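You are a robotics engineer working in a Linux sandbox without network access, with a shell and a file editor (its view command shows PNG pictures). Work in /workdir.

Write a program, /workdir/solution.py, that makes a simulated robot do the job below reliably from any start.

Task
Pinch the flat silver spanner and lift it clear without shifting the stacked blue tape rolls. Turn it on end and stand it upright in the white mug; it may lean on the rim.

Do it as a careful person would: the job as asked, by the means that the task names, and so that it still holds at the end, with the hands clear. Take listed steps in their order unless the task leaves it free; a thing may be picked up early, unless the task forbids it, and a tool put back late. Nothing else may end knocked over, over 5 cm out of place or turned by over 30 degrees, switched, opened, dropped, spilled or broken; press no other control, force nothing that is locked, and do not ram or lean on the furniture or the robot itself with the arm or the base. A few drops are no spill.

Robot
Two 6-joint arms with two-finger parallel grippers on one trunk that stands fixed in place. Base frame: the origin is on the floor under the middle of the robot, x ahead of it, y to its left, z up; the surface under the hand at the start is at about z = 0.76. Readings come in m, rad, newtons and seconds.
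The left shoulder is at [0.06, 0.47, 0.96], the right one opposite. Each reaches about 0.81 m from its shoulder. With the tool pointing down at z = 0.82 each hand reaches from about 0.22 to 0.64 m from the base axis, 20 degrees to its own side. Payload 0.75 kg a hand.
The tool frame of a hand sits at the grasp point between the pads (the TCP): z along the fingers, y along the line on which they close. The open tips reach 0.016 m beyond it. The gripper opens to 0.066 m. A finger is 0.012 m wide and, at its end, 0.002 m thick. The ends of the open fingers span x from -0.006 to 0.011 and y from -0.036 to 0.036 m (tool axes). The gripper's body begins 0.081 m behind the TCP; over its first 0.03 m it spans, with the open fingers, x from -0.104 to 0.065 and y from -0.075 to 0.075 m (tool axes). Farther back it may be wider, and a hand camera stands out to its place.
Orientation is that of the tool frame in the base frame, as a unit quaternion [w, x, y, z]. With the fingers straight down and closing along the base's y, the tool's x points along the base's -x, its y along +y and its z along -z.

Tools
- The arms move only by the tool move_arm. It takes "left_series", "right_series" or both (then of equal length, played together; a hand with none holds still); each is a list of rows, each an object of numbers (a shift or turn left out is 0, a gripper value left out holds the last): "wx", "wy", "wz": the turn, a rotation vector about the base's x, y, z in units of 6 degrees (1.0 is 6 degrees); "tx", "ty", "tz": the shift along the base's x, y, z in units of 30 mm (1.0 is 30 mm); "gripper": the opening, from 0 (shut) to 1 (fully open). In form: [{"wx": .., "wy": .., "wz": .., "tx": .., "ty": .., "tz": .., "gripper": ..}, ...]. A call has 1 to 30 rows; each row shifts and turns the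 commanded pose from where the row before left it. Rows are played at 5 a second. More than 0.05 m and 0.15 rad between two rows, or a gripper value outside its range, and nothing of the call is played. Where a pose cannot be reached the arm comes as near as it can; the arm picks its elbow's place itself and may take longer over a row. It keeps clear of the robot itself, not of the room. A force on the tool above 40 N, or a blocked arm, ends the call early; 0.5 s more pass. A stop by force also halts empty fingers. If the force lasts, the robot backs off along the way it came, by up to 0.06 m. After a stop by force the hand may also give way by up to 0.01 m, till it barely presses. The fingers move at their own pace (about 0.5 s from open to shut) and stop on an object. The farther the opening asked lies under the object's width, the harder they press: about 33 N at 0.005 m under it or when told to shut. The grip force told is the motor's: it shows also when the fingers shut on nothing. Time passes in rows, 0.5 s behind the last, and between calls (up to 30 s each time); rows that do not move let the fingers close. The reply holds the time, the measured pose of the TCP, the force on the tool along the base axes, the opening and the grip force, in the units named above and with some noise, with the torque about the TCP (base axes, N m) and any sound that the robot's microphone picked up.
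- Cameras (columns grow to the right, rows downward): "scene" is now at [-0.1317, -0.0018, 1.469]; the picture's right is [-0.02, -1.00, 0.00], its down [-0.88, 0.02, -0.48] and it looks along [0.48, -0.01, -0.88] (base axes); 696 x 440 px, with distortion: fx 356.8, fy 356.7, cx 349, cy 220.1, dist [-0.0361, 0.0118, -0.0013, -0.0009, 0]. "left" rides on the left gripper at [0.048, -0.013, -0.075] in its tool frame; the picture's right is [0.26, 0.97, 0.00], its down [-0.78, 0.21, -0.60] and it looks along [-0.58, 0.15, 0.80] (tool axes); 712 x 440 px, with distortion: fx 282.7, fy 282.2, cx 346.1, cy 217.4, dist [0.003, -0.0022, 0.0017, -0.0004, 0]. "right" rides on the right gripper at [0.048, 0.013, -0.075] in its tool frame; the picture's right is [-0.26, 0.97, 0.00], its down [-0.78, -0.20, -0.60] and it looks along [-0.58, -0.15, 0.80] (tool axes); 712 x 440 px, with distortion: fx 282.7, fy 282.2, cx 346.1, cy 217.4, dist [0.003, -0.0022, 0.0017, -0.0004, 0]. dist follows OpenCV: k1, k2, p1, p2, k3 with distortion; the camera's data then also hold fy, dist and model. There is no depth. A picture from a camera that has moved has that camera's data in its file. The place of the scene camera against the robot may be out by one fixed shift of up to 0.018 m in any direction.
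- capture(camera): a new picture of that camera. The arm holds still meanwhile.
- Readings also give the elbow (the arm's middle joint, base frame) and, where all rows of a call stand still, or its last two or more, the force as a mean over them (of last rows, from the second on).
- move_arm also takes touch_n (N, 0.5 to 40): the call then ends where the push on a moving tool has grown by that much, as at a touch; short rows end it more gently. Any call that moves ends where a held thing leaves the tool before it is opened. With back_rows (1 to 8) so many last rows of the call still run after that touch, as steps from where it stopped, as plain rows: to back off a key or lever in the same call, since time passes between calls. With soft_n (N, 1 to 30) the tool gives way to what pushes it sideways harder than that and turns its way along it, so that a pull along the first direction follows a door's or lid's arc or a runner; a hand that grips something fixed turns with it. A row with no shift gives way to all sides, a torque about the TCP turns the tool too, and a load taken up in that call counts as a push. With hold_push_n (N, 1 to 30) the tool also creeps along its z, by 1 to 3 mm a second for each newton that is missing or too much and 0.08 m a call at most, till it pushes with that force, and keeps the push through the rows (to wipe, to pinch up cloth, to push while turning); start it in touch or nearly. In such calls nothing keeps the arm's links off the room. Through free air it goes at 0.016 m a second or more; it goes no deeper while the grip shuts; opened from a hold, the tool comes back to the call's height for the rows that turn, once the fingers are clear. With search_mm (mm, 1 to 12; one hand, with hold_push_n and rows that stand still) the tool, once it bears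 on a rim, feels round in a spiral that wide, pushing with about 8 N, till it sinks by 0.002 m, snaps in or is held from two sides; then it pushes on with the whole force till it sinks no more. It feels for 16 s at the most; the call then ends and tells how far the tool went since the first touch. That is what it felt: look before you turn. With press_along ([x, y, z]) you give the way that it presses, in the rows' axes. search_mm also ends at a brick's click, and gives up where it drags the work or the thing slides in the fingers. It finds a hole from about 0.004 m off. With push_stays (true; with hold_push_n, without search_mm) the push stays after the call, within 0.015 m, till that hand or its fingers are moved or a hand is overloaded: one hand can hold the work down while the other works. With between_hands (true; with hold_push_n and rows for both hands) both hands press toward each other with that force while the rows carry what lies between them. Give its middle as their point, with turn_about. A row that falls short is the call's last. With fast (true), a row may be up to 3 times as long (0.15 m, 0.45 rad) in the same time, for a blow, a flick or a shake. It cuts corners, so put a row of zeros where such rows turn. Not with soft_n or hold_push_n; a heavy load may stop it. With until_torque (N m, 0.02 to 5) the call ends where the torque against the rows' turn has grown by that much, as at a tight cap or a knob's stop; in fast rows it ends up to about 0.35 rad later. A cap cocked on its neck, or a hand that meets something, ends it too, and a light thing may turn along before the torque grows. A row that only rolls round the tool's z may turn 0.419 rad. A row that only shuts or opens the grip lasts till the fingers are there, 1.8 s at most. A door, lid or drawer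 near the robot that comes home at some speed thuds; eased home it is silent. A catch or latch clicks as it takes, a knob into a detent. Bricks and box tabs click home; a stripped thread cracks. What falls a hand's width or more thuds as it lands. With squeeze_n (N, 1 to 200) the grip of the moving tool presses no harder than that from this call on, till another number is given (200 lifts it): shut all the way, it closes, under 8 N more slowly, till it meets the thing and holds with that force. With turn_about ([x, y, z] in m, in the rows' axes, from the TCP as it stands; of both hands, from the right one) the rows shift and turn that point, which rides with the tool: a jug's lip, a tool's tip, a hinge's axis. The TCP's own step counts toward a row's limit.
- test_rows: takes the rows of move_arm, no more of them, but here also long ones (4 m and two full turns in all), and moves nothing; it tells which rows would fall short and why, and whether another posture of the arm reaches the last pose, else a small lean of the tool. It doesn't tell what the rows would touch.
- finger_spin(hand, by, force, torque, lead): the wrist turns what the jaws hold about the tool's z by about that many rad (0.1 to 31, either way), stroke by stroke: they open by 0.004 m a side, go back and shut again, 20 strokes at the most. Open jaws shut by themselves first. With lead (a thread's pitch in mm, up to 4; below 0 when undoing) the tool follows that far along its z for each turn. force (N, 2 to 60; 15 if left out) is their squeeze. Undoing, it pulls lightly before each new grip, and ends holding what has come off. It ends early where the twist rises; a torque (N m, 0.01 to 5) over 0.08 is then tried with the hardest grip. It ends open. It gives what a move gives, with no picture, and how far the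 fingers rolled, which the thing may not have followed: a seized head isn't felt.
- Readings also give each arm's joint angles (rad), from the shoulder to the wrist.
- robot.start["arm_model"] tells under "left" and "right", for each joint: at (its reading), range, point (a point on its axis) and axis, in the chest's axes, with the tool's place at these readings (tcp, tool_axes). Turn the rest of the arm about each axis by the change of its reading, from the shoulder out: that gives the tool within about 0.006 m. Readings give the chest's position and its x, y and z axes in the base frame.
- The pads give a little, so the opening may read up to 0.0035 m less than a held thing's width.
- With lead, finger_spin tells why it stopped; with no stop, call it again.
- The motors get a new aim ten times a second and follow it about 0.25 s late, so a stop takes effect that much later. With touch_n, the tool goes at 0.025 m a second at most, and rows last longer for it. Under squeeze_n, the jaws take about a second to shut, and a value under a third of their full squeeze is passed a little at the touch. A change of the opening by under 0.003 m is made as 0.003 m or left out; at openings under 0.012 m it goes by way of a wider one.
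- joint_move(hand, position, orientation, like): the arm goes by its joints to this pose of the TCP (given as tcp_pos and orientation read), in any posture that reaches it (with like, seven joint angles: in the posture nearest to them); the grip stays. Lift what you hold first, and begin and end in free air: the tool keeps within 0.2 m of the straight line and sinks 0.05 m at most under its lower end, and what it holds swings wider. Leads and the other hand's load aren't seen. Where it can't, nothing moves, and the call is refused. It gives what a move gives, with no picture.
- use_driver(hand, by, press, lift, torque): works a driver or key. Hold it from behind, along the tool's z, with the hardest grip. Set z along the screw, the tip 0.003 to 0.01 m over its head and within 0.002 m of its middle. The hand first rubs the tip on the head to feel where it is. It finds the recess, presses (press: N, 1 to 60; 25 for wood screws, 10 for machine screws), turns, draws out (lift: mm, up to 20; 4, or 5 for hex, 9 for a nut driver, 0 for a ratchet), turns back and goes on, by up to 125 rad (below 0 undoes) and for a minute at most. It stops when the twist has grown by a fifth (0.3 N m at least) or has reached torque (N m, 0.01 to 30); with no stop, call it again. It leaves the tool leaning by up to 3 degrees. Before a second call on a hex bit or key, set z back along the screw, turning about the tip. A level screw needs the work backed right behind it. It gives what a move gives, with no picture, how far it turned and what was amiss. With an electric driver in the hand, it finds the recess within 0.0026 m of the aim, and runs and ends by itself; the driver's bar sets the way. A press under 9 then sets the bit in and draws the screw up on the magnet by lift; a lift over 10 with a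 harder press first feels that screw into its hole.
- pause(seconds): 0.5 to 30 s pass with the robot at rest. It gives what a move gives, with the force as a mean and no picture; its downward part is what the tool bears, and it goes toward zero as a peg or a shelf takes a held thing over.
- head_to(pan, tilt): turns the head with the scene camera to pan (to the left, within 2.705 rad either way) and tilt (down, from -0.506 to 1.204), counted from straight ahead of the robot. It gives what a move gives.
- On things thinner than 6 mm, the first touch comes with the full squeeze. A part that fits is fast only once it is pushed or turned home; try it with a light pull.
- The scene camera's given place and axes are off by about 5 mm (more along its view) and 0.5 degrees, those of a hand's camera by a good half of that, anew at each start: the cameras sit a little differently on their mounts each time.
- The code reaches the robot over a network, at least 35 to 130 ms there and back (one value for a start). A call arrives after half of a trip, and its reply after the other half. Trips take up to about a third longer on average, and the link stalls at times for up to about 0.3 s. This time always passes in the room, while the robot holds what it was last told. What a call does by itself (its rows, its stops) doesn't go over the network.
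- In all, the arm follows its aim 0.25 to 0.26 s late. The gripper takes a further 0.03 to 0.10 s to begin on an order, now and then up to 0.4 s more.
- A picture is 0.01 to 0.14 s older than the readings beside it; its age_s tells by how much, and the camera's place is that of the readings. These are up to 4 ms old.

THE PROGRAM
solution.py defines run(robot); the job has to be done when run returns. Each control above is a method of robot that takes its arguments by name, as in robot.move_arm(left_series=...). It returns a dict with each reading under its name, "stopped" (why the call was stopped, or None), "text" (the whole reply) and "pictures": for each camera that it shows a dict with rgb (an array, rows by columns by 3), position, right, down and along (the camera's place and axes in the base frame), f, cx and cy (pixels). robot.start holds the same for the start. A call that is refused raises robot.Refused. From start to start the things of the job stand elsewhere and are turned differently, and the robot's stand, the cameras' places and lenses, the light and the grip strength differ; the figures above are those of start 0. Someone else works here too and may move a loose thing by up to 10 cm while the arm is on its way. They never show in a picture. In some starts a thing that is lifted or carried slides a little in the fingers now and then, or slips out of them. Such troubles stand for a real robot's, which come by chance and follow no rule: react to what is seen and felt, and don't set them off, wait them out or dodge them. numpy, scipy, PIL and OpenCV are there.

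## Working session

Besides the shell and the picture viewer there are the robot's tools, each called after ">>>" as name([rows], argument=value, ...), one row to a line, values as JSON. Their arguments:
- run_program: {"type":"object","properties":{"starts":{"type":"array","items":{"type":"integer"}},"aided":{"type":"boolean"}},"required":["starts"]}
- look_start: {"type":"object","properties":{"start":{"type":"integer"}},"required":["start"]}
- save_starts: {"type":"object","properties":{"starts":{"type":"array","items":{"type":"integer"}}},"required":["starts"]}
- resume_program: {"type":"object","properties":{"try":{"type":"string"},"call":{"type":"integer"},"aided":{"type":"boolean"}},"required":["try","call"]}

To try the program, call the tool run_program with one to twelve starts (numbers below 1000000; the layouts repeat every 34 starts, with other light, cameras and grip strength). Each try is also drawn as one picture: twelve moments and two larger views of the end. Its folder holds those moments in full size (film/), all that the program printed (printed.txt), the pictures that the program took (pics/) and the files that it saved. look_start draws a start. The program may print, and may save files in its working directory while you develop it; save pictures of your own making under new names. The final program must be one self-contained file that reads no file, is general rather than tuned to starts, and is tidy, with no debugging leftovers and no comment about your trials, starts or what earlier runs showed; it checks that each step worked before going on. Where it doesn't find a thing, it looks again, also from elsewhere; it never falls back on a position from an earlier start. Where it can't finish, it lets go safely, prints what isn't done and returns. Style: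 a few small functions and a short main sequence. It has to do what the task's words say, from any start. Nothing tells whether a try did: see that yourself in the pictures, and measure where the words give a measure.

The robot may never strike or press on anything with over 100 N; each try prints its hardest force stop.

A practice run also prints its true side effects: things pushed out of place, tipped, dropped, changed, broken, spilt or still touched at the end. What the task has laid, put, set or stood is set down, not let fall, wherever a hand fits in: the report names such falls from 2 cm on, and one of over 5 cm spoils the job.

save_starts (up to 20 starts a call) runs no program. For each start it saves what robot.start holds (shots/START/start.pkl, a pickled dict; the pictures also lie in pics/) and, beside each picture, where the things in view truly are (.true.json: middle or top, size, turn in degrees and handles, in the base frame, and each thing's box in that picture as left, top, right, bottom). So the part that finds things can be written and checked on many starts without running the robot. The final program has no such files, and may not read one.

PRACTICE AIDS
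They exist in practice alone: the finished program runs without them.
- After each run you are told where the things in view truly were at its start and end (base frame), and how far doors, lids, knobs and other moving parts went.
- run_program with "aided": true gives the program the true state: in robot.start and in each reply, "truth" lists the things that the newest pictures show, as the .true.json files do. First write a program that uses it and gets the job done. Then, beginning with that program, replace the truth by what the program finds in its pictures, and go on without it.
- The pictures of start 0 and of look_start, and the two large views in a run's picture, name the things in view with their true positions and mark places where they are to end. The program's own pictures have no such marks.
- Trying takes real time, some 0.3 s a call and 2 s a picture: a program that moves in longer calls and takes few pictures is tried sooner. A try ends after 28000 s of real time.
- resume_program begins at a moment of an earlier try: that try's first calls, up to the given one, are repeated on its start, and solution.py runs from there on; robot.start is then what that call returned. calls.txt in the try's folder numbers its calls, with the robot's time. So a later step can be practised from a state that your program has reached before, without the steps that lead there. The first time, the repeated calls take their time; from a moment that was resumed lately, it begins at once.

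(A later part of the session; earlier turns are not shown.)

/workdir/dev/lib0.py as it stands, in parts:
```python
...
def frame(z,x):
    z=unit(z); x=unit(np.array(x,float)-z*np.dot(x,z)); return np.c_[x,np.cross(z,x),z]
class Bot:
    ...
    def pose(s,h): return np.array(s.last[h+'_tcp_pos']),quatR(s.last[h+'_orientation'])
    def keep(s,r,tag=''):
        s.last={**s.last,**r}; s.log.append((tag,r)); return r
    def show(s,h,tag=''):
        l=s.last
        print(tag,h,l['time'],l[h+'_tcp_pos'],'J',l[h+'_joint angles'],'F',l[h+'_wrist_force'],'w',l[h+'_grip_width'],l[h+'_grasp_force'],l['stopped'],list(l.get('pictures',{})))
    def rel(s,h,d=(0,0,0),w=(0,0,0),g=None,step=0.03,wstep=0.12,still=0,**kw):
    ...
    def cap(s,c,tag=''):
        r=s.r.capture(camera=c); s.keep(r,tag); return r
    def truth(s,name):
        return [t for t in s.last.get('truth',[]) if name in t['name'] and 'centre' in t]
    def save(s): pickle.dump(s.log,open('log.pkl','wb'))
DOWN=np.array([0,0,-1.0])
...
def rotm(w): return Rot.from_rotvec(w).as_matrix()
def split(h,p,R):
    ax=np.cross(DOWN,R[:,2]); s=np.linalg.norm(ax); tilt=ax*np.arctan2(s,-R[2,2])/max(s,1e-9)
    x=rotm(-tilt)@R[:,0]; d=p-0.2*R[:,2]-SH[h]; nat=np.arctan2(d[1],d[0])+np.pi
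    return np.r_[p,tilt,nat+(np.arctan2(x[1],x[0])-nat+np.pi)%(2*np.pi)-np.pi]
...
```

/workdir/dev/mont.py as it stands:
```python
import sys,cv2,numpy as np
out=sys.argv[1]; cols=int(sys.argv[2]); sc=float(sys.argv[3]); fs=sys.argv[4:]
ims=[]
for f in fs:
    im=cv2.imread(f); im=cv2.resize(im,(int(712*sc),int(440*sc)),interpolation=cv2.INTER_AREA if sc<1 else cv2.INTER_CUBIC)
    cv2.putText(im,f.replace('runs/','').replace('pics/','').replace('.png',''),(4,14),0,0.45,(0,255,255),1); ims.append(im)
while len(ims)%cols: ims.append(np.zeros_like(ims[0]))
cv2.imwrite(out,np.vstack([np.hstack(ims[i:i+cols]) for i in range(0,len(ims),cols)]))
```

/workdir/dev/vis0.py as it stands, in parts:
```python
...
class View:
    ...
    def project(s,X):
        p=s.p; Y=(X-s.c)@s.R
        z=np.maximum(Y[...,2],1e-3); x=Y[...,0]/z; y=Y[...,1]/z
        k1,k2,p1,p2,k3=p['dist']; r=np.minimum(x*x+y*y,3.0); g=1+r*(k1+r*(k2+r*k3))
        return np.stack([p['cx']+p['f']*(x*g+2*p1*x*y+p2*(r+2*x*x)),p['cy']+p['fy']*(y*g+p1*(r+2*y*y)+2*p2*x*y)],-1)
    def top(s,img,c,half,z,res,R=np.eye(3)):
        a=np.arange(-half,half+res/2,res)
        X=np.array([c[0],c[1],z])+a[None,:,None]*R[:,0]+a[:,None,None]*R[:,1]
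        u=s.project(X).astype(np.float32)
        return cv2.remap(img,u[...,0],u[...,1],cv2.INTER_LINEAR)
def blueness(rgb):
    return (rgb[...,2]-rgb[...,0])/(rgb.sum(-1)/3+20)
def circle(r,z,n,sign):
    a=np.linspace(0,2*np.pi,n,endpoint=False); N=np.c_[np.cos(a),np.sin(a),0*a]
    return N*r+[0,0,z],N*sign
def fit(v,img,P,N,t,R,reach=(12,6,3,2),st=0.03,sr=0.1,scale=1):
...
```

View /workdir/m0.png

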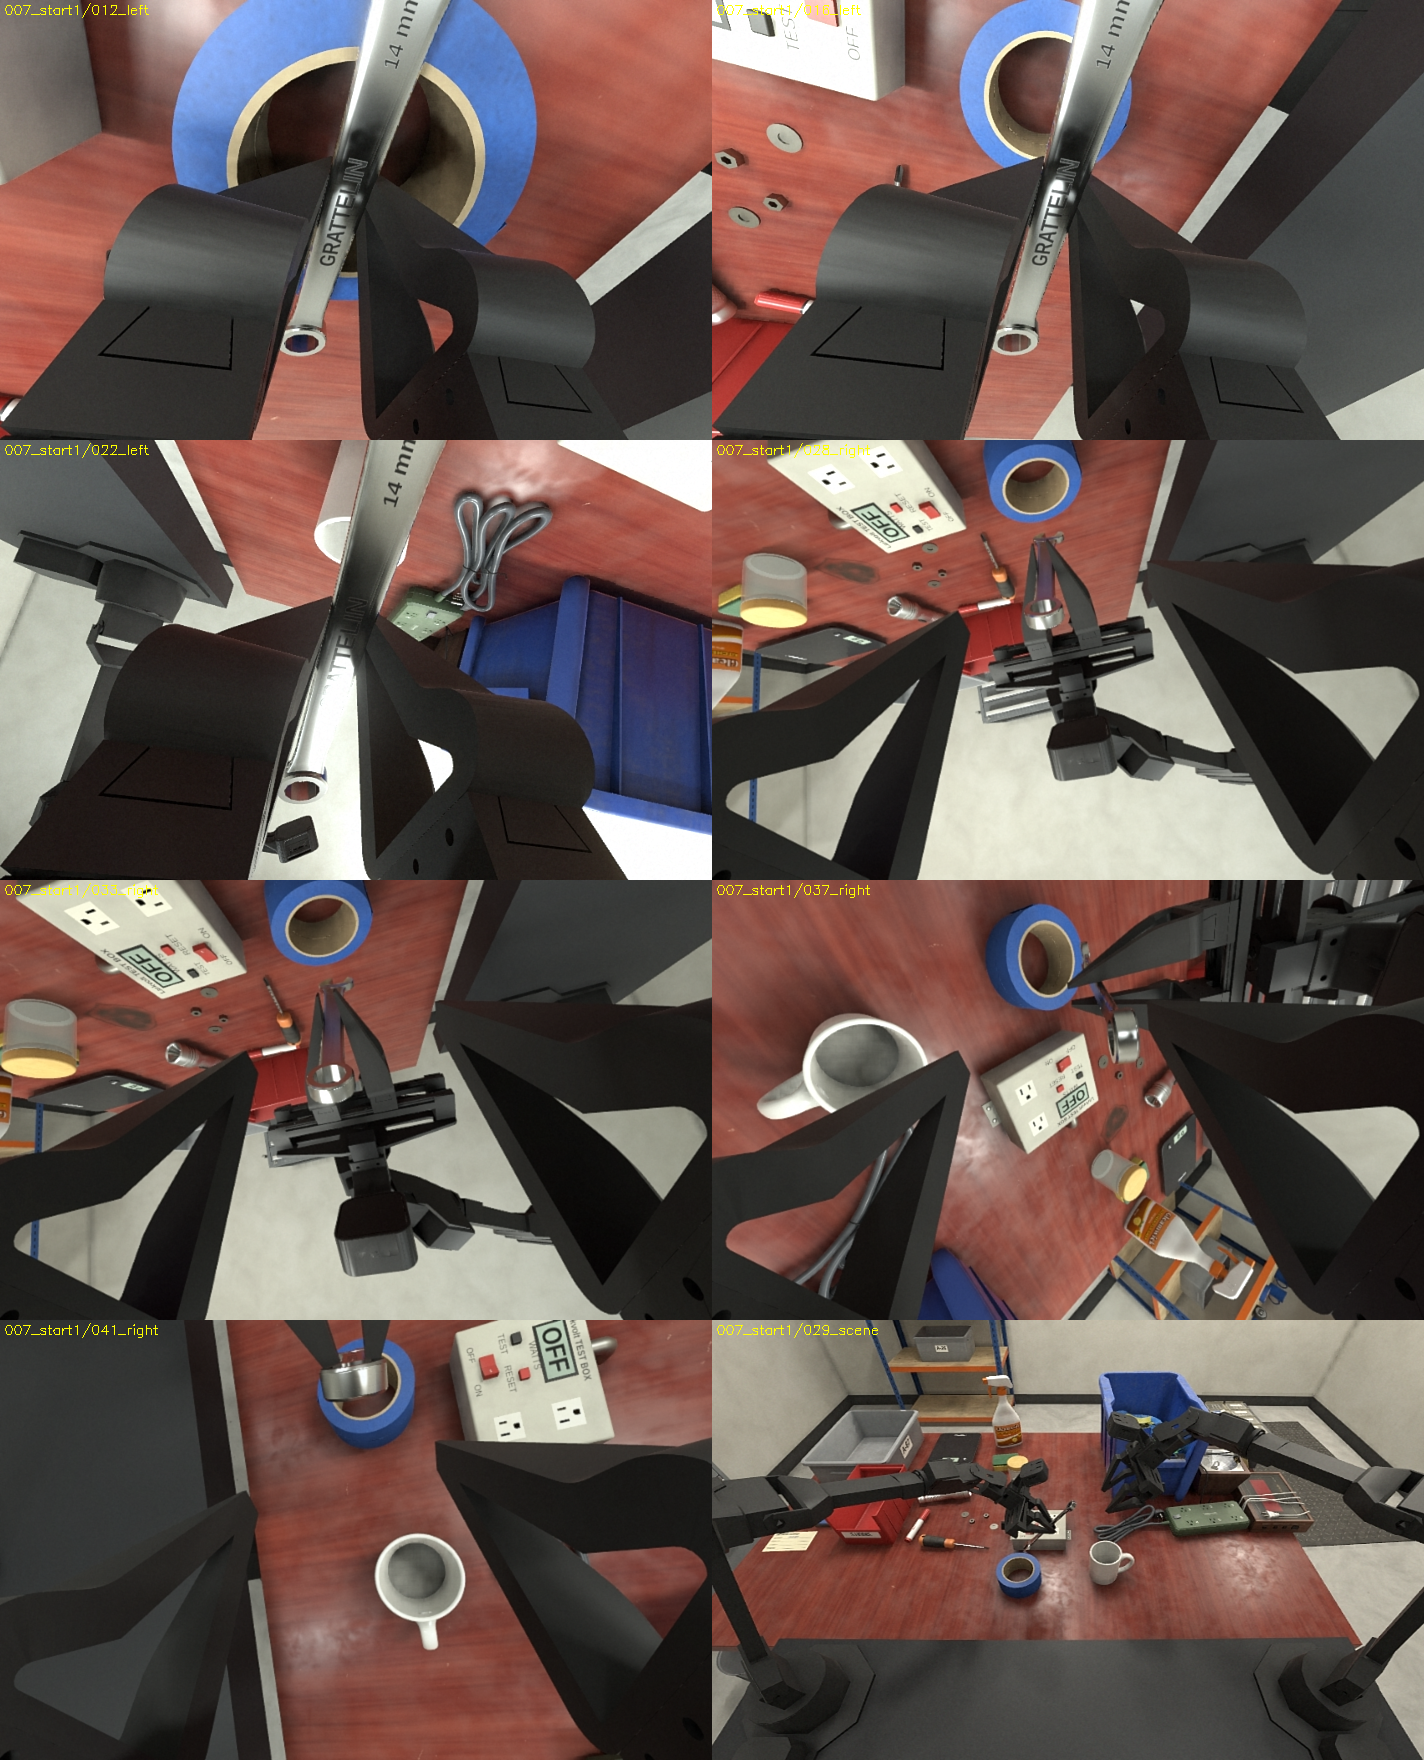

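```bash
cd /workdir; cat > dev/kin.py <<'E'
from scipy.optimize import least_squares
class Kin:
    def __init__(s,start,h):
        m=start['arm_model'][h]; s.m={k:np.array(v) for k,v in m.items()}; s.chest=np.array(start['chest position'])
        s.J=[0,1,3,4,5,6]; s.lo,s.hi=s.m['range'][s.J].T; s.sh=s.m['point'][1]+s.chest
    def fk(s,q):
        m=s.m; p=m['tcp'].copy(); R=Rot.from_matrix(m['tool_axes'].T).as_matrix()
        Ts=Rot.from_rotvec(m['axis'][s.J]*(q-m['at'][s.J])[:,None]).as_matrix()
        for T,c in zip(Ts[::-1],m['point'][s.J][::-1]): p=T@(p-c)+c; R=T@R
        return p+s.chest,R
    def ik(s,p,R,q0):
        def f(q):
            a,B=s.fk(q); return np.r_[a-p,0.2*Rot.from_matrix(B@R.T).as_rotvec()]
        r=least_squares(f,np.clip(q0,s.lo+.01,s.hi-.01),bounds=(s.lo,s.hi),max_nfev=40)
        return r.x,np.linalg.norm(r.fun)
E
cat > dev/t2.py <<'E'
exec(open('dev/lib0.py').read()); exec(open('dev/kin.py').read())
np.set_printoptions(precision=0,suppress=True,linewidth=200)
d=pickle.load(open('shots/1/start.pkl','rb')); k=Kin(d,'left')
log=pickle.load(open('runs/007_start1/log.pkl','rb'))
for tag,r in log[::5]:
    if 'left_tcp_pos' in r: print((k.fk(np.array(r['left_joint angles'])[k.J])[0]-r['left_tcp_pos'])*1e4,end=' ')
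print()
al=np.radians(28)
for (x,y) in [(.38,.12),(.38,.22),(.38,.02),(.48,.12),(.48,.02),(.43,.07)]:
    R=frame((0,-np.sin(al),-np.cos(al)),(0,1,0)); q,e=k.ik(np.array([x,y+.08,.813]),R,np.array([.8,.4,1.4,.5,1,-1]))
    print('layout',x,y,'pick',np.degrees(q),round(e,4))
    m=np.array([x+.02,y-.22,0]); dd=m-k.sh; az0=np.arctan2(dd[1],dd[0])
    for off,lean in [(35,12),(25,18),(15,22)]:
        az=az0+np.radians(off); f=np.array([np.cos(az),np.sin(az),0]); l=np.radians(lean)
        up=-f*np.sin(l)+np.array([0,0,np.cos(l)]); pit=al-l
        R=frame(f*np.cos(pit)+DOWN*np.sin(pit),up); o=''
        for z in(.885,.767):
            q,e=k.ik(m+[0,0,z]+up*.172,R,np.array([1,.5,1.2,-1.5,.6,-1.5])); o+=f' {np.degrees(q)} {e:.4f}'
        print('   ',off,lean,o)
E
python3 dev/t2.py
```

```text
[-3. -2. -2.] [ 1.  3. -2.] [2. 2. 3.] [5. 2. 2.] 
layout 0.38 0.12 pick [ 29.  22. 117.  45.  35. -97.] 0.0
    35 12  [ 74.  31.  74. -82.  48. -84.] 0.0000 [ 74.  41.  81. -97.  48. -61.] 0.0000
    25 18  [  73.   24.   91. -105.   39.  -63.] 0.0000 [  73.   37.   95. -122.   46.  -40.] 0.0000
    15 22  [  69.   20.  101. -133.   34.  -39.] 0.0000 [  69.   34.  105. -146.   48.  -22.] 0.0000
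layout 0.38 0.22 pick [  13.   18.  125.   45.   40. -113.] 0.0
    35 12  [ 72.  16.  98. -89.  50. -72.] 0.0000 [  72.   28.  105. -104.   53.  -48.] 0.0000
    25 18  [  71.   11.  111. -111.   44.  -54.] 0.0000 [  71.   26.  116. -126.   54.  -30.] 0.0000
    15 22  [  66.    7.  121. -136.   40.  -33.] 0.0000 [  66.   25.  124. -148.   57.  -16.] 0.0000
layout 0.38 0.02 pick [ 41.  30. 102.  38.  35. -79.] 0.0
    35 12  [  76.   55.   29.  -65.   52. -110.] 0.0000 [ 76.  59.  45. -81.  46. -86.] 0.0000
    25 18  [ 74.  41.  61. -90.  36. -83.] 0.0000 [  74.   51.   67. -110.   38.  -58.] 0.0000
    15 22  [  71.   35.   76. -120.   27.  -54.] 0.0000 [  71.   47.   79. -140.   36.  -32.] 0.0000
layout 0.48 0.12 pick [ 23.  34.  93.  36.  47. -91.] 0.0
    35 12  [ 66.  44.  51. -73.  49. -97.] 0.0000 [ 66.  51.  61. -88.  46. -75.] 0.0000
    25 18  [ 64.  34.  73. -97.  37. -74.] 0.0000 [  64.   45.   78. -116.   41.  -50.] 0.0000
    15 22  [  61.   29.   86. -127.   29.  -47.] 0.0000 [  61.   42.   89. -143.   41.  -27.] 0.0000
layout 0.48 0.02 pick [ 33.  42.  79.  32.  48. -76.] 0.0
    35 12  [  68.   66.   11.  -59.   48. -120.] 0.0316 [  68.   70.   23.  -71.   44. -101.] 0.0219
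    25 18  [  67.   58.   30.  -70.   37. -107.] 0.0000 [ 67.  63.  42. -94.  35. -78.] 0.0000
    15 22  [  64.   46.   55. -102.   22.  -75.] 0.0000 [  64.   56.   60. -130.   29.  -44.] 0.0000
layout 0.43 0.07 pick [ 31.  31. 100.  38.  40. -86.] 0.0
    35 12  [  71.   48.   44.  -71.   50. -101.] 0.0000 [ 71.  54.  55. -86.  46. -79.] 0.0000
    25 18  [ 70.  37.  69. -94.  36. -77.] 0.0000 [  70.   47.   74. -114.   40.  -53.] 0.0000
    15 22  [  66.   32.   82. -124.   28.  -50.] 0.0000 [  66.   44.   85. -142.   39.  -29.] 0.0000
```

```bash
cd /workdir; cat >> dev/lib0.py <<'E'
def rows_of(W):
    return [dict(zip(['tx','ty','tz','wx','wy','wz'],map(float,np.r_[(q[0]-o[0])/.03,Rot.from_matrix(q[1]@o[1].T).as_rotvec()/np.radians(6)]))) for o,q in zip(W,W[1:])]
def swing(s,h,k,p,R,seed=None,g=None):
    q0=np.array(s.last[h+'_joint angles'])[k.J]; q1,e=k.ik(p,R,q0 if seed is None else seed)
    print('  swing',np.degrees(q0).round(),np.degrees(q1).round(),e)
    for n in range(2,200):
        W=[k.fk(q0+(q1-q0)*i/n) for i in range(n+1)]; rows=rows_of(W)
        A=np.array([list(r.values()) for r in rows])
        if np.linalg.norm(A[:,:3],axis=1).max()<1 and np.linalg.norm(A[:,3:],axis=1).max()<1.1: break
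    if g is not None: rows[0]['gripper']=g
    for i in range(0,n,30):
        r=s.keep(s.r.move_arm(**{h+'_series':rows[i:i+30]}))
        extra=[l for l in r['text'].split('\n') if not l.startswith(('time','left','right','chest','head'))]
        if extra: print('  TXT',extra)
        if r['stopped']: print('STOP',r['stopped']); return r
    print('   ->',np.degrees(np.array(s.last[h+'_joint angles'])[k.J]).round())
Bot.swing=swing
E
cat > dev/e3.py <<'E'
def ring(b,h,guess):
    v=View(b.cap(h,'ring')['pictures'][h]); A=circle(0.056,0,90,1);B=circle(0.041,0,90,-1)
    t,R,q,e=fit(v,blueness(v.rgb),np.r_[A[0],B[0]],np.r_[A[1],B[1]],np.array(guess),np.eye(3),reach=(30,20,10,5,3,2),sr=0.02)
    print('ring',t,np.degrees(Rot.from_matrix(R).as_rotvec()),round(q,2),round(e,2)); return t,R
def tr(b,tag):
    b.cap('scene',tag); print(tag,[[t.get(k) for k in('centre','yaw','tilt','foot_top_z','handles')] for t in b.truth('spanner')],[t['centre'] for t in b.truth('mug')],[(t['centre'],t['yaw']) for t in b.truth('tape')][:1])
def run(robot):
    b=Bot(robot); k=Kin(robot.start,'left')
    r=b.keep(robot.head_to(pan=0.0,tilt=0.85))
    tr(b,'start')
    sp=np.array(b.truth('spanner')[0]['centre'])
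    al=np.radians(28); R=frame((0,-np.sin(al),-np.cos(al)),(0,1,0))
    b.go('right',(0.25,-0.40,1.08),tol=.03)
    b.swing('left',k,sp+[0,0.08,0]-R[:,2]*0.12,R,g=0.75); b.show('left','above'); tr(b,'above')
    t,E=ring(b,'left',sp)
    off=np.array([0,0.081,0.003])
    b.go('left',t+E@off-R[:,2]*0.04,R); t,E=ring(b,'left',t)
    b.go('left',t+E@off-R[:,2]*0.002,R,step=0.01,tol=.002); b.show('left','low'); t,E=ring(b,'left',t)
    b.rel('left',g=0,still=3); b.show('left','shut'); b.cap('left','shut'); tr(b,'shut')
    b.go('left',b.pose('left')[0]+(0,0,0.10),R,step=0.02,tol=.02); b.show('left','lift'); b.cap('left','lift'); tr(b,'lift')
    b.go('left',b.pose('left')[0]+(0,0,0.12),R,step=0.03,tol=.03)
    m=np.array([t['top'] for t in b.last['truth'] if t['name']=='mug' and 'top' in t][0])
    dd=m-k.sh; az=np.arctan2(dd[1],dd[0])+np.radians(25); f=np.array([np.cos(az),np.sin(az),0]); l=np.radians(18)
    up=-f*np.sin(l)+np.array([0,0,np.cos(l)]); pit=al-l
    R=frame(f*np.cos(pit)+DOWN*np.sin(pit),up)
    p=m+[0,0,0.088+0.04]+up*.172
    b.swing('left',k,p,R,seed=np.array([1,.5,1.2,-1.5,.6,-1.5])); b.go('left',p,R); b.show('left','over'); b.cap('left','over'); tr(b,'over')
    print('expected centre',p-up*0.08,'az',np.degrees(az))
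    b.go('left',p-R[:,1]*0.025,R); b.cap('left','side'); tr(b,'side')
    b.go('left',p-R[:,1]*0.025+[0,0,0.05]+f*0.02,R); b.cap('left','high'); tr(b,'high')
    b.go('left',p-[0,0,0.025],R); b.cap('left','near'); tr(b,'near')
    b.save()
E
cat dev/lib0.py dev/vis0.py dev/kin.py dev/e3.py > solution.py
```

```text
(no output)
```

>>> run_program(starts=[1], aided=true)

```text
start 1: the program ran to its end; ended at 37 s after 39 calls; force stops 0; side effects: spare spanner is still touched; spare spanner does not stay where it was left; picture: runs/008_start1/film.png
truly, at the start (base frame, m): 14 mm spanner middle [0.38, 0.12, 0.812], turned -90.0 degrees; mug top [0.4, -0.1, 0.767], turned -90.0 degrees; mug middle [0.4, -0.118, 0.807], turned -90.0 degrees; masking tape middle [0.38, 0.12, 0.797], turned -90.0 degrees; masking tape middle [0.38, 0.12, 0.772], turned -90.0 degrees; test box switch middle [0.509, 0.1, 0.812], turned to -12.0 degrees (shut -12.0, open 12.0); front test outlet middle [0.517, 0.033, 0.801], slid to -0.0 (shut 0.0, open 0.0); black test button middle [0.54, 0.122, 0.812], slid to -0.0 (shut 0.0, open 0.002); red reset button middle [0.54, 0.083, 0.812], slid to -0.0 (shut 0.0, open 0.002); power strip cord middle [0.568, -0.18, 0.772]; twist tie middle [0.578, -0.187, 0.776]; rear test outlet middle [0.571, 0.033, 0.801], slid to -0.0 (shut 0.0, open 0.0); cross screwdriver middle [0.5, 0.32, 0.775], turned -96.0 degrees; power strip switch middle [0.584, -0.332, 0.8], turned to -12.0 degrees (shut -12.0, open 12.0); steel washer middle [0.58, 0.22, 0.761], turned -33.0 degrees; number 4 strip outlet middle [0.56, -0.368, 0.789], slid to -0.0 (shut 0.0, open 0.0)
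truly, at the end (base frame, m): 14 mm spanner middle [0.365, -0.078, 0.955], turned -155.0 degrees; mug top [0.4, -0.1, 0.767], turned -90.0 degrees; mug middle [0.4, -0.118, 0.807], turned -90.0 degrees; masking tape middle [0.377, 0.105, 0.797], turned -91.0 degrees; front test outlet middle [0.517, 0.033, 0.801], slid to -0.0 (shut 0.0, open 0.0); test box switch middle [0.509, 0.1, 0.812], turned to -12.0 degrees (shut -12.0, open 12.0); red reset button middle [0.54, 0.083, 0.812], slid to -0.0 (shut 0.0, open 0.002); masking tape middle [0.38, 0.119, 0.772], turned -90.0 degrees; rear test outlet middle [0.571, 0.033, 0.801], slid to -0.0 (shut 0.0, open 0.0); black test button middle [0.54, 0.122, 0.812], slid to -0.0 (shut 0.0, open 0.002); power strip cord middle [0.568, -0.18, 0.772]; power strip switch middle [0.584, -0.332, 0.8], turned to -12.0 degrees (shut -12.0, open 12.0); power strip plug middle [0.614, -0.29, 0.776], turned 104.0 degrees; number 4 strip outlet middle [0.56, -0.368, 0.789], slid to -0.0 (shut 0.0, open 0.0); number 5 strip outlet middle [0.571, -0.439, 0.789], slid to -0.0 (shut 0.0, open 0.0); steel washer middle [0.58, 0.22, 0.761], turned -33.0 degrees
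truly, parts that move: test box switch turns from -12 (shut) to 12 (open) degrees: -12 at the start, -12 to -12 on the way, -12 at the end; front test outlet slides from 0 (shut) to 0 (open) mm: -0 at the start, -0 to -0 on the way, -0 at the end; black test button slides from 0 (shut) to 2 (open) mm: -0 at the start, -0 to -0 on the way, -0 at the end; red reset button slides from 0 (shut) to 2 (open) mm: -0 at the start, -0 to -0 on the way, -0 at the end; rear test outlet slides from 0 (shut) to 0 (open) mm: -0 at the start, -0 to -0 on the way, -0 at the end; power strip switch turns from -12 (shut) to 12 (open) degrees: -12 at the start, -12 to -12 on the way, -12 at the end; number 4 strip outlet slides from 0 (shut) to 0 (open) mm: -0 at the start, -0 to -0 on the way, -0 at the end; number 5 strip outlet slides from 0 (shut) to 0 (open) mm: -0 at the start, -0 to -0 on the way, -0 at the end
0.2563, 0.9137] J [0.356, 0.12, 0.0, 2.014, 0.581, 0.963, -1.541] F [14.3, -6.7, -2.2] w 0.0499 0.0 None []
above [[[0.38, 0.12, 0.812], -90.0, 2, [0.807, 0.818], [[0.379, 0.119, 0.812]]]] [[0.4, -0.118, 0.807]] [([0.38, 0.12, 0.797], -90.0)]
ring [0.3748 0.1228 0.7985] [ 2.4577  0.0266 10.5934] 0.71 0.22
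  goto left it 2 err [-1.7792 -0.1696 -0.5716] [-0.2 -0.2 -0.1]
ring [0.3717 0.1164 0.7996] [ 1.627  -0.0452  8.8878] 0.63 0.49
  goto left it 2 err [-1.031  -1.3301 -1.0189] [-0.2  0.3  0.1]
low left 12.8 [0.3582, 0.1959, 0.8056] J [0.541, 0.37, 0.0, 2.108, 0.853, 0.569, -1.74] F [-8.2, 4.4, 4.6] w 0.0499 0.0 None []
ring [0.3697 0.1163 0.8046] [  4.4024 -19.3146  -0.2349] 0.52 0.58
shut left 19.1 [0.3602, 0.1954, 0.8065] J [0.539, 0.372, 0.0, 2.101, 0.85, 0.572, -1.738] F [-7.1, 3.1, 3.2] w 0.0099 33.0 None []
shut [[[0.391, 0.122, 0.832], -74.0, 30, [0.784, 0.88], [[0.39, 0.122, 0.833]]]] [[0.4, -0.118, 0.807]] [([0.38, 0.119, 0.772], -90.0)]
  goto left it 1 err [ -3.    1.7 -16.9] [1.3 1.5 0.6]
lift left 20.8 [0.3572, 0.1971, 0.8896] J [0.546, 0.173, 0.0, 2.03, 0.586, 0.792, -1.395] F [0.6, -0.2, -11.2] w 0.0096 32.5 None []
lift [[[0.386, 0.123, 0.913], -74.0, 29, [0.868, 0.959], [[0.385, 0.123, 0.914]]]] [[0.4, -0.118, 0.807]] [([0.377, 0.105, 0.797], -91.0)]
  goto left it 1 err [ 5.2 -4.3  0.5] [-0.2  0.3 -0.4]
  swing [ 31.   1. 103.  27.  64. -69.] [  73.   23.   90. -103.   39.  -65.] 9.93267399971242e-13
   -> [ 72.  21.  90. -97.  35. -73.]
  goto left it 2 err [ 0.3721 -0.8575  0.1183] [-0.1 -0.5  0.2]
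over left 29.2 [0.3564, -0.071, 1.0587] J [1.272, 0.415, 0.0, 1.562, -1.81, 0.693, -1.134] F [-1.6, 11.5, -0.1] w 0.0059 32.6 None []
over [[[0.364, -0.083, 0.981], -143.0, 86, [0.887, 1.074], [[0.365, -0.083, 0.98]]]] [[0.4, -0.118, 0.807]] [([0.377, 0.105, 0.797], -91.0)]
expected centre [ 0.3765 -0.084   0.9825] az -34.176880837696324
  goto left it 4 err [-0.0716  1.2598  1.4183] [-0.  -0.2 -0.1]
side [[[0.378, -0.06, 0.983], -144.0, 86, [0.889, 1.076], [[0.378, -0.06, 0.982]]]] [[0.4, -0.118, 0.807]] [([0.377, 0.105, 0.797], -91.0)]
  goto left it 2 err [ 0.2823 -0.5052  2.0183] [-0.3  0.3  0. ]
high [[[0.393, -0.074, 1.032], -146.0, 85, [0.939, 1.126], [[0.393, -0.073, 1.031]]]] [[0.4, -0.118, 0.807]] [([0.377, 0.105, 0.797], -91.0)]
  goto left it 2 err [-0.7279  0.4425 -0.0817] [ 0.1 -0.3 -0. ]
near [[[0.365, -0.078, 0.955], -155.0, 84, [0.861, 1.048], [[0.365, -0.077, 0.954]]]] [[0.4, -0.118, 0.807]] [([0.377, 0.105, 0.797], -91.0)]
```

```bash
cd /workdir; P=runs/008_start1/pics;  python3 dev/mont.py m0.png 2 1 $(ls $P/*left.png | tail -9 | head -8)
```

```text
(no output)
```

View /workdir/m0.png

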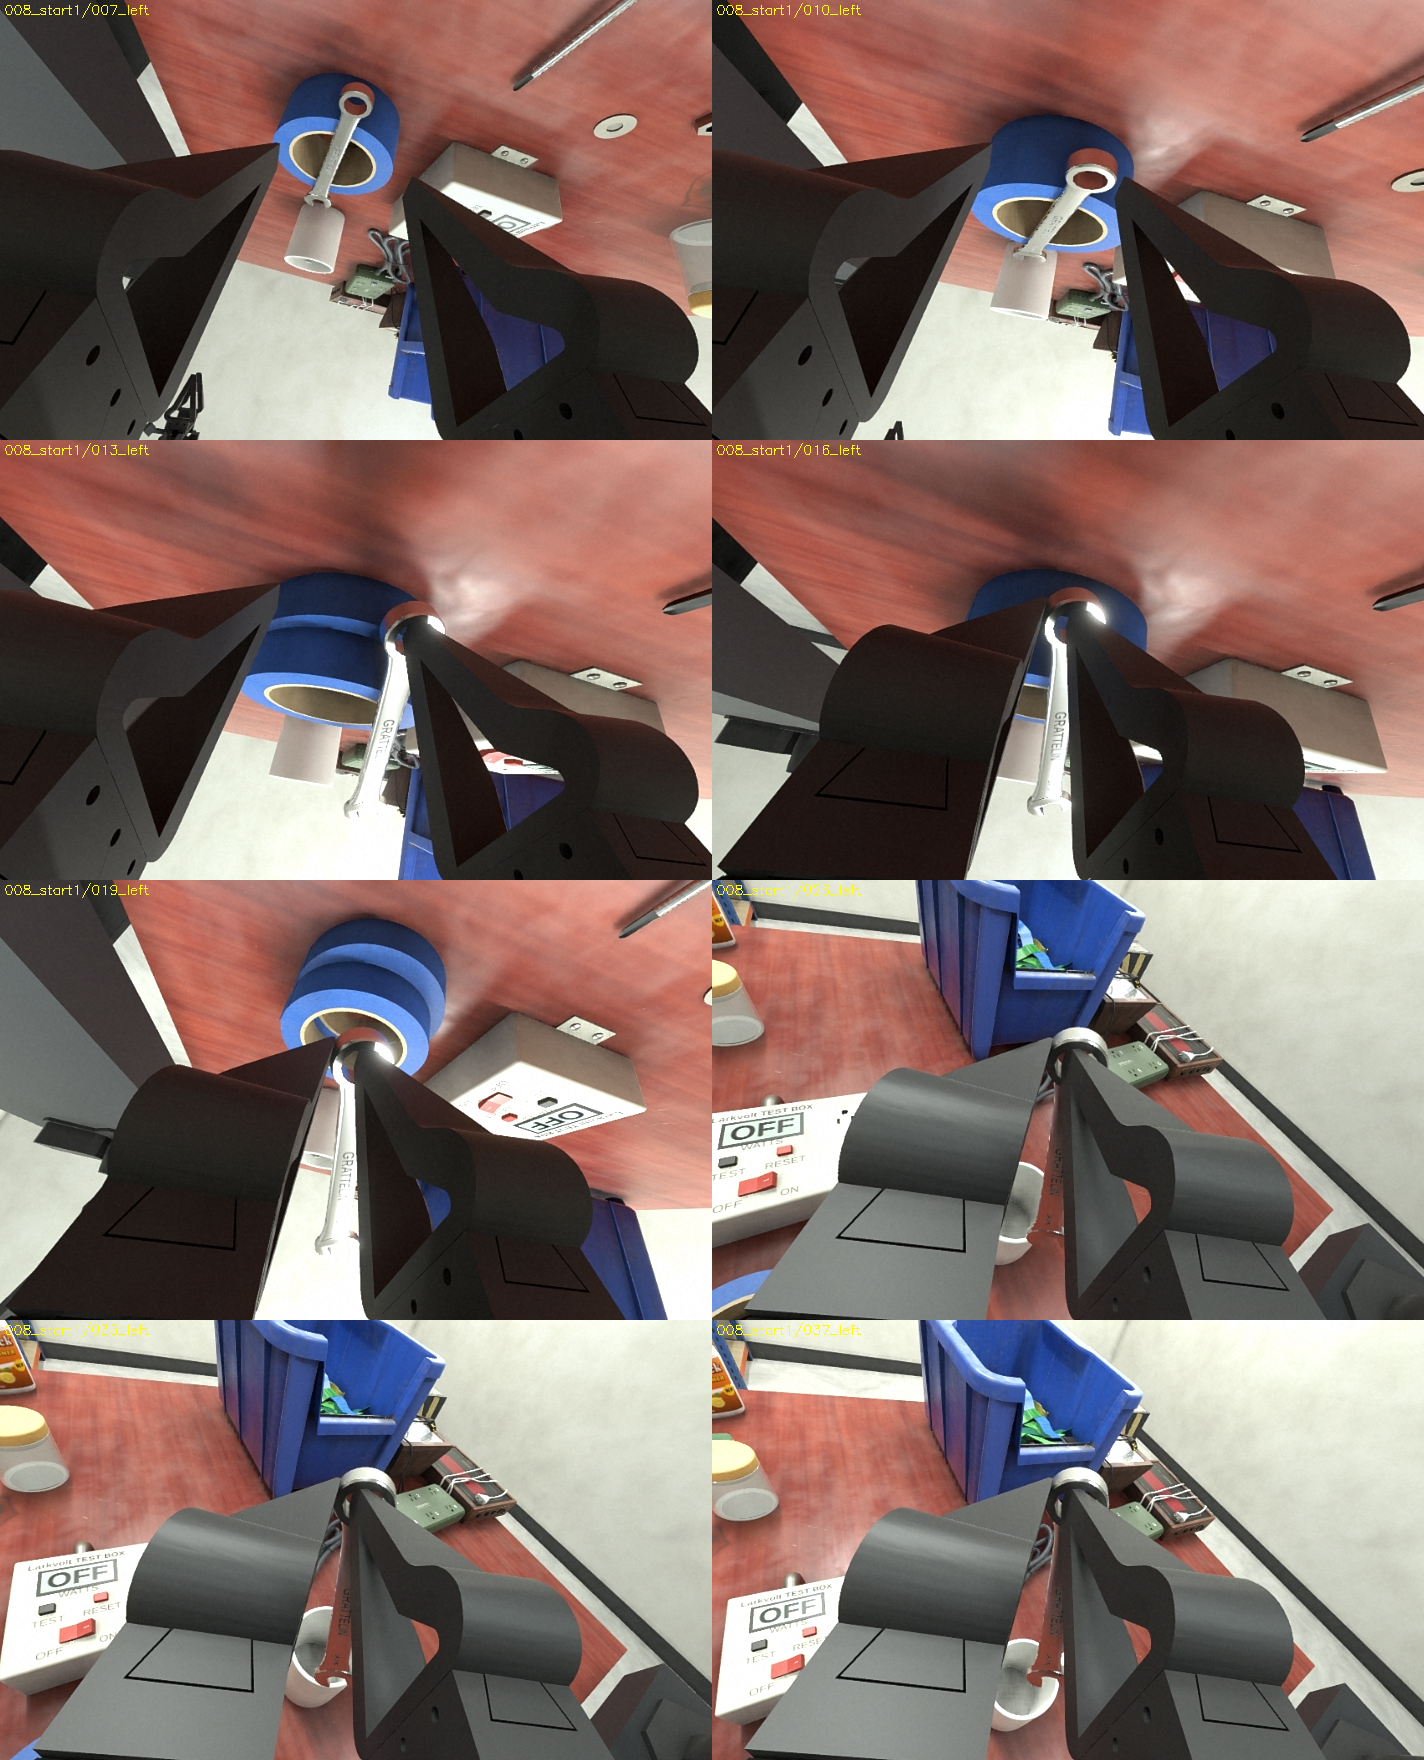

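```bash
cd /workdir; cat > dev/e3.py <<'E'
def ring(b,h,guess):
    v=View(b.cap(h,'ring')['pictures'][h]); A=circle(0.056,0,90,1);B=circle(0.041,0,90,-1)
    u=v.project(np.array(guess)); 
    bx=[t['box'] for t in b.truth('tape') if t['centre'][2]>.79 and 'box' in t][0]
    a=np.linspace(0,6.3,60); C=np.vstack([np.c_[guess[0]+.056*np.cos(a),guess[1]+.056*np.sin(a),z+0*a] for z in(guess[2],guess[2]-.025)])
    s=least_squares(lambda x:np.r_[np.r_[v.project(C+x).min(0),v.project(C+x).max(0)]-bx,x*300],np.zeros(3),loss='soft_l1'); guess=guess+s.x
    t,R,q,e=fit(v,blueness(v.rgb),np.r_[A[0],B[0]],np.r_[A[1],B[1]],np.array(guess),np.eye(3),reach=(10,5,3,2),sr=0.02)
    R=rotm(np.cross([0,0,1],R[:,2]))
    print('ring',t,np.degrees(Rot.from_matrix(R).as_rotvec()),round(q,2),round(e,2)); return t,R
def tr(b,tag):
    b.cap('scene',tag); print('TR',tag,b.last['time'],b.last['left_grip_width'],b.pose('left')[0],[[t.get(k) for k in('centre','yaw','tilt','foot_top_z')] for t in b.truth('spanner')],[t['centre'] for t in b.truth('mug')],[(t['centre'],t['yaw']) for t in b.truth('tape') if t['centre'][2]>.79])
def tip(b):
    t=b.truth('spanner')[0]; y,e=np.radians([t['yaw'],t['tilt']]); return np.array(t['centre'])+.092*np.array([np.cos(y)*np.cos(e),np.sin(y)*np.cos(e),-np.sin(e)])
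def run(robot):
    b=Bot(robot); k=Kin(robot.start,'left')
    r=b.keep(robot.head_to(pan=0.0,tilt=0.85))
    tr(b,'start')
    sp=np.array(b.truth('spanner')[0]['centre'])
    al=np.radians(28); R=frame((0,-np.sin(al),-np.cos(al)),(0,1,0))
    b.go('right',(0.25,-0.40,1.08),tol=.03)
    b.swing('left',k,sp+[0,0.08,0]-R[:,2]*0.12,R); b.show('left','above'); tr(b,'above')
    sp=np.array(b.truth('spanner')[0]['centre'])
    t,E=ring(b,'left',sp)
    off=np.array([0,0.081,0.003])
    b.go('left',t+E@off-R[:,2]*0.04,R); t,E=ring(b,'left',t)
    b.go('left',t+E@off-R[:,2]*0.002,R,step=0.01,tol=.002); b.show('left','low'); t,E=ring(b,'left',t); tr(b,'low')
    b.rel('left',g=0,still=3); b.show('left','shut'); b.cap('left','shut'); tr(b,'shut')
    b.go('left',b.pose('left')[0]+(0,0,0.10),R,step=0.02,tol=.02); b.show('left','lift'); b.cap('left','lift'); tr(b,'lift')
    b.go('left',b.pose('left')[0]+(0,0,0.12),R,step=0.03,tol=.03); b.cap('left','lift2');tr(b,'lift2')
    mug=lambda: np.array([t['top'] for t in b.last['truth'] if t['name']=='mug' and 'top' in t][0])
    m=mug()
    dd=m-k.sh; az=np.arctan2(dd[1],dd[0])+np.radians(25); f=np.array([np.cos(az),np.sin(az),0]); l=np.radians(18)
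    up=-f*np.sin(l)+np.array([0,0,np.cos(l)]); pit=al-l
    R=frame(f*np.cos(pit)+DOWN*np.sin(pit),up)
    p=m+[0,0,0.088+0.05]+up*.172
    b.swing('left',k,p,R,seed=np.array([1,.5,1.2,-1.5,.6,-1.5])); b.go('left',p,R); b.show('left','over'); b.cap('left','over'); tr(b,'over')
    if b.last['left_grip_width']<.003: b.save(); return
    print('tip err',tip(b)-(p-up*.172),'az',np.degrees(az))
    b.go('left',p-R[:,1]*0.025,R); b.cap('left','side'); tr(b,'side')
    b.go('left',b.pose('left')[0]+mug()+[0,0,.1]-tip(b),R); b.cap('left','near'); tr(b,'near')
    if b.last['left_grip_width']<.003: b.save(); return
    b.go('left',b.pose('left')[0]+mug()+f*.005+[0,0,.04]-tip(b),R,step=.01); b.cap('left','in'); tr(b,'in')
    b.go('left',b.pose('left')[0]+mug()+f*.005+[0,0,.002]-tip(b),R,step=.01); b.cap('left','floor'); tr(b,'floor'); b.show('left')
    for i in range(3):
        b.rel('left',(0,0,-.004)); b.show('left','press'); tr(b,'press')
    b.rel('left',g=1,still=3); b.cap('left','open'); tr(b,'open')
    b.go('left',b.pose('left')[0]-f*.06+[0,0,.06],R,tol=.02); b.cap('left','back'); tr(b,'back')
    b.save()
E
cat dev/lib0.py dev/vis0.py dev/kin.py dev/e3.py > solution.py
```

```text
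(no output)
```

>>> run_program(starts=[1], aided=true)

```text
start 1: the program crashed; ended at 8 s after 6 calls; force stops 0; side effects: none; picture: runs/009_start1/film.png
truly, at the start (base frame, m): 14 mm spanner middle [0.38, 0.12, 0.812], turned -90.0 degrees; mug top [0.4, -0.1, 0.767], turned -90.0 degrees; mug middle [0.4, -0.118, 0.807], turned -90.0 degrees; masking tape middle [0.38, 0.12, 0.797], turned -90.0 degrees; masking tape middle [0.38, 0.12, 0.772], turned -90.0 degrees; test box switch middle [0.509, 0.1, 0.812], turned to -12.0 degrees (shut -12.0, open 12.0); front test outlet middle [0.517, 0.033, 0.801], slid to -0.0 (shut 0.0, open 0.0); black test button middle [0.54, 0.122, 0.812], slid to -0.0 (shut 0.0, open 0.002); red reset button middle [0.54, 0.083, 0.812], slid to -0.0 (shut 0.0, open 0.002); power strip cord middle [0.568, -0.18, 0.772]; twist tie middle [0.578, -0.187, 0.776]; rear test outlet middle [0.571, 0.033, 0.801], slid to -0.0 (shut 0.0, open 0.0); cross screwdriver middle [0.5, 0.32, 0.775], turned -96.0 degrees; power strip switch middle [0.584, -0.332, 0.8], turned to -12.0 degrees (shut -12.0, open 12.0); steel washer middle [0.58, 0.22, 0.761], turned -33.0 degrees; number 4 strip outlet middle [0.56, -0.368, 0.789], slid to -0.0 (shut 0.0, open 0.0)
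truly, at the end (base frame, m): 14 mm spanner middle [0.38, 0.12, 0.812], turned -90.0 degrees; mug top [0.4, -0.1, 0.767], turned -90.0 degrees; masking tape middle [0.38, 0.12, 0.797], turned -90.0 degrees; masking tape middle [0.38, 0.12, 0.772], turned -90.0 degrees; cross screwdriver middle [0.5, 0.32, 0.775], turned -96.0 degrees; test box switch middle [0.509, 0.1, 0.812], turned to -12.0 degrees (shut -12.0, open 12.0); steel washer middle [0.58, 0.22, 0.761], turned -33.0 degrees; steel nut middle [0.6, 0.29, 0.764], turned -59.0 degrees; front test outlet middle [0.517, 0.033, 0.801], slid to -0.0 (shut 0.0, open 0.0); steel nut middle [0.625, 0.25, 0.764], turned -33.0 degrees; steel washer middle [0.635, 0.32, 0.761], turned -81.0 degrees; rear test outlet middle [0.571, 0.033, 0.801], slid to -0.0 (shut 0.0, open 0.0); mug middle [0.4, -0.118, 0.807], turned -90.0 degrees; flashlight middle [0.71, 0.4, 0.782], turned -78.0 degrees; hook bin middle [0.62, 0.575, 0.822], turned -90.0 degrees; number 4 strip outlet middle [0.56, -0.368, 0.789], slid to -0.0 (shut 0.0, open 0.0)
truly, parts that move: test box switch turns from -12 (shut) to 12 (open) degrees: -12 at the start, -12 to -12 on the way, -12 at the end; front test outlet slides from 0 (shut) to 0 (open) mm: -0 at the start, -0 to -0 on the way, -0 at the end; black test button slides from 0 (shut) to 2 (open) mm: -0 at the start, -0 to -0 on the way, -0 at the end; red reset button slides from 0 (shut) to 2 (open) mm: -0 at the start, -0 to -0 on the way, -0 at the end; rear test outlet slides from 0 (shut) to 0 (open) mm: -0 at the start, -0 to -0 on the way, -0 at the end; power strip switch turns from -12 (shut) to 12 (open) degrees: -12 at the start, -12 to -12 on the way, -12 at the end; number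 4 strip outlet slides from 0 (shut) to 0 (open) mm: -0 at the start, -0 to -0 on the way, -0 at the end; number 5 strip outlet slides from 0 (shut) to 0 (open) mm: -0 at the start, -0 to -0 on the way, -0 at the end
TR start 1.2 0.066 [0.3327 0.1221 1.0404] [[[0.38, 0.12, 0.812], -90.0, 2, [0.807, 0.818]]] [[0.4, -0.118, 0.807]] [([0.38, 0.12, 0.797], -90.0)]
  goto right it 1 err [5.2 3.4 4.8] [ 0.8  0.  -0. ]
  swing [52. 17. 71.  0. 93. 52.] [ 21.   5. 117.  34.  53. -89.] 6.375140715833076e-14
   -> [ 20.   7. 115.  33.  55. -88.]
above left 8.2 [0.3772, 0.2563, 0.9137] J [0.356, 0.12, 0.0, 2.014, 0.581, 0.963, -1.541] F [14.3, -6.7, -2.2] w 0.066 0.0 None []
TR above 8.2 0.066 [0.3772 0.2563 0.9137] [[[0.38, 0.12, 0.812], -90.0, 2, [0.807, 0.818]]] [[0.4, -0.118, 0.807]] [([0.38, 0.12, 0.797], -90.0)]
Traceback (most recent call last):
  File "solution.py", line 157, in run
    t,E=ring(b,'left',sp)
        ~~~~^^^^^^^^^^^^^
  File "solution.py", line 138, in ring
    bx=[t['box'] for t in b.truth('tape') if t['centre'][2]>.79 and 'box' in t][0]
       ~~~~~~~~~~~~~~~~~~~~~~~~~~~~~~~~~~~~~~~~~~~~~~~~~~~~~~~~~~~~~~~~~~~~~~~~^^^
IndexError: list index out of range
```

```bash
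cd /workdir; python3 - <<'E'
s=open('dev/e3.py').read()
a=s.index("    u=v.project(np.array(guess)); ");b=s.index("    t,R,q,e=fit(")
s=s[:a]+'''    top=v.top(np.clip(blueness(v.rgb),0,.5),guess,0.12,guess[2],0.002); a=np.arange(-32,33)*.002; r=np.hypot(*np.meshgrid(a,a))
    K=((r>.042)&(r<.055))/((r>.042)&(r<.055)).sum()-(r<.04)/(r<.04).sum()
    sc=cv2.filter2D(top,-1,K.astype(np.float32))[35:-35,35:-35]; i,j=np.unravel_index(sc.argmax(),sc.shape); guess=np.array(guess)+[(j-25)*.002,(i-25)*.002,0]
'''+s[b:]
open('dev/e3.py','w').write(s)
E
cat dev/lib0.py dev/vis0.py dev/kin.py dev/e3.py > solution.py
```

```text
(no output)
```

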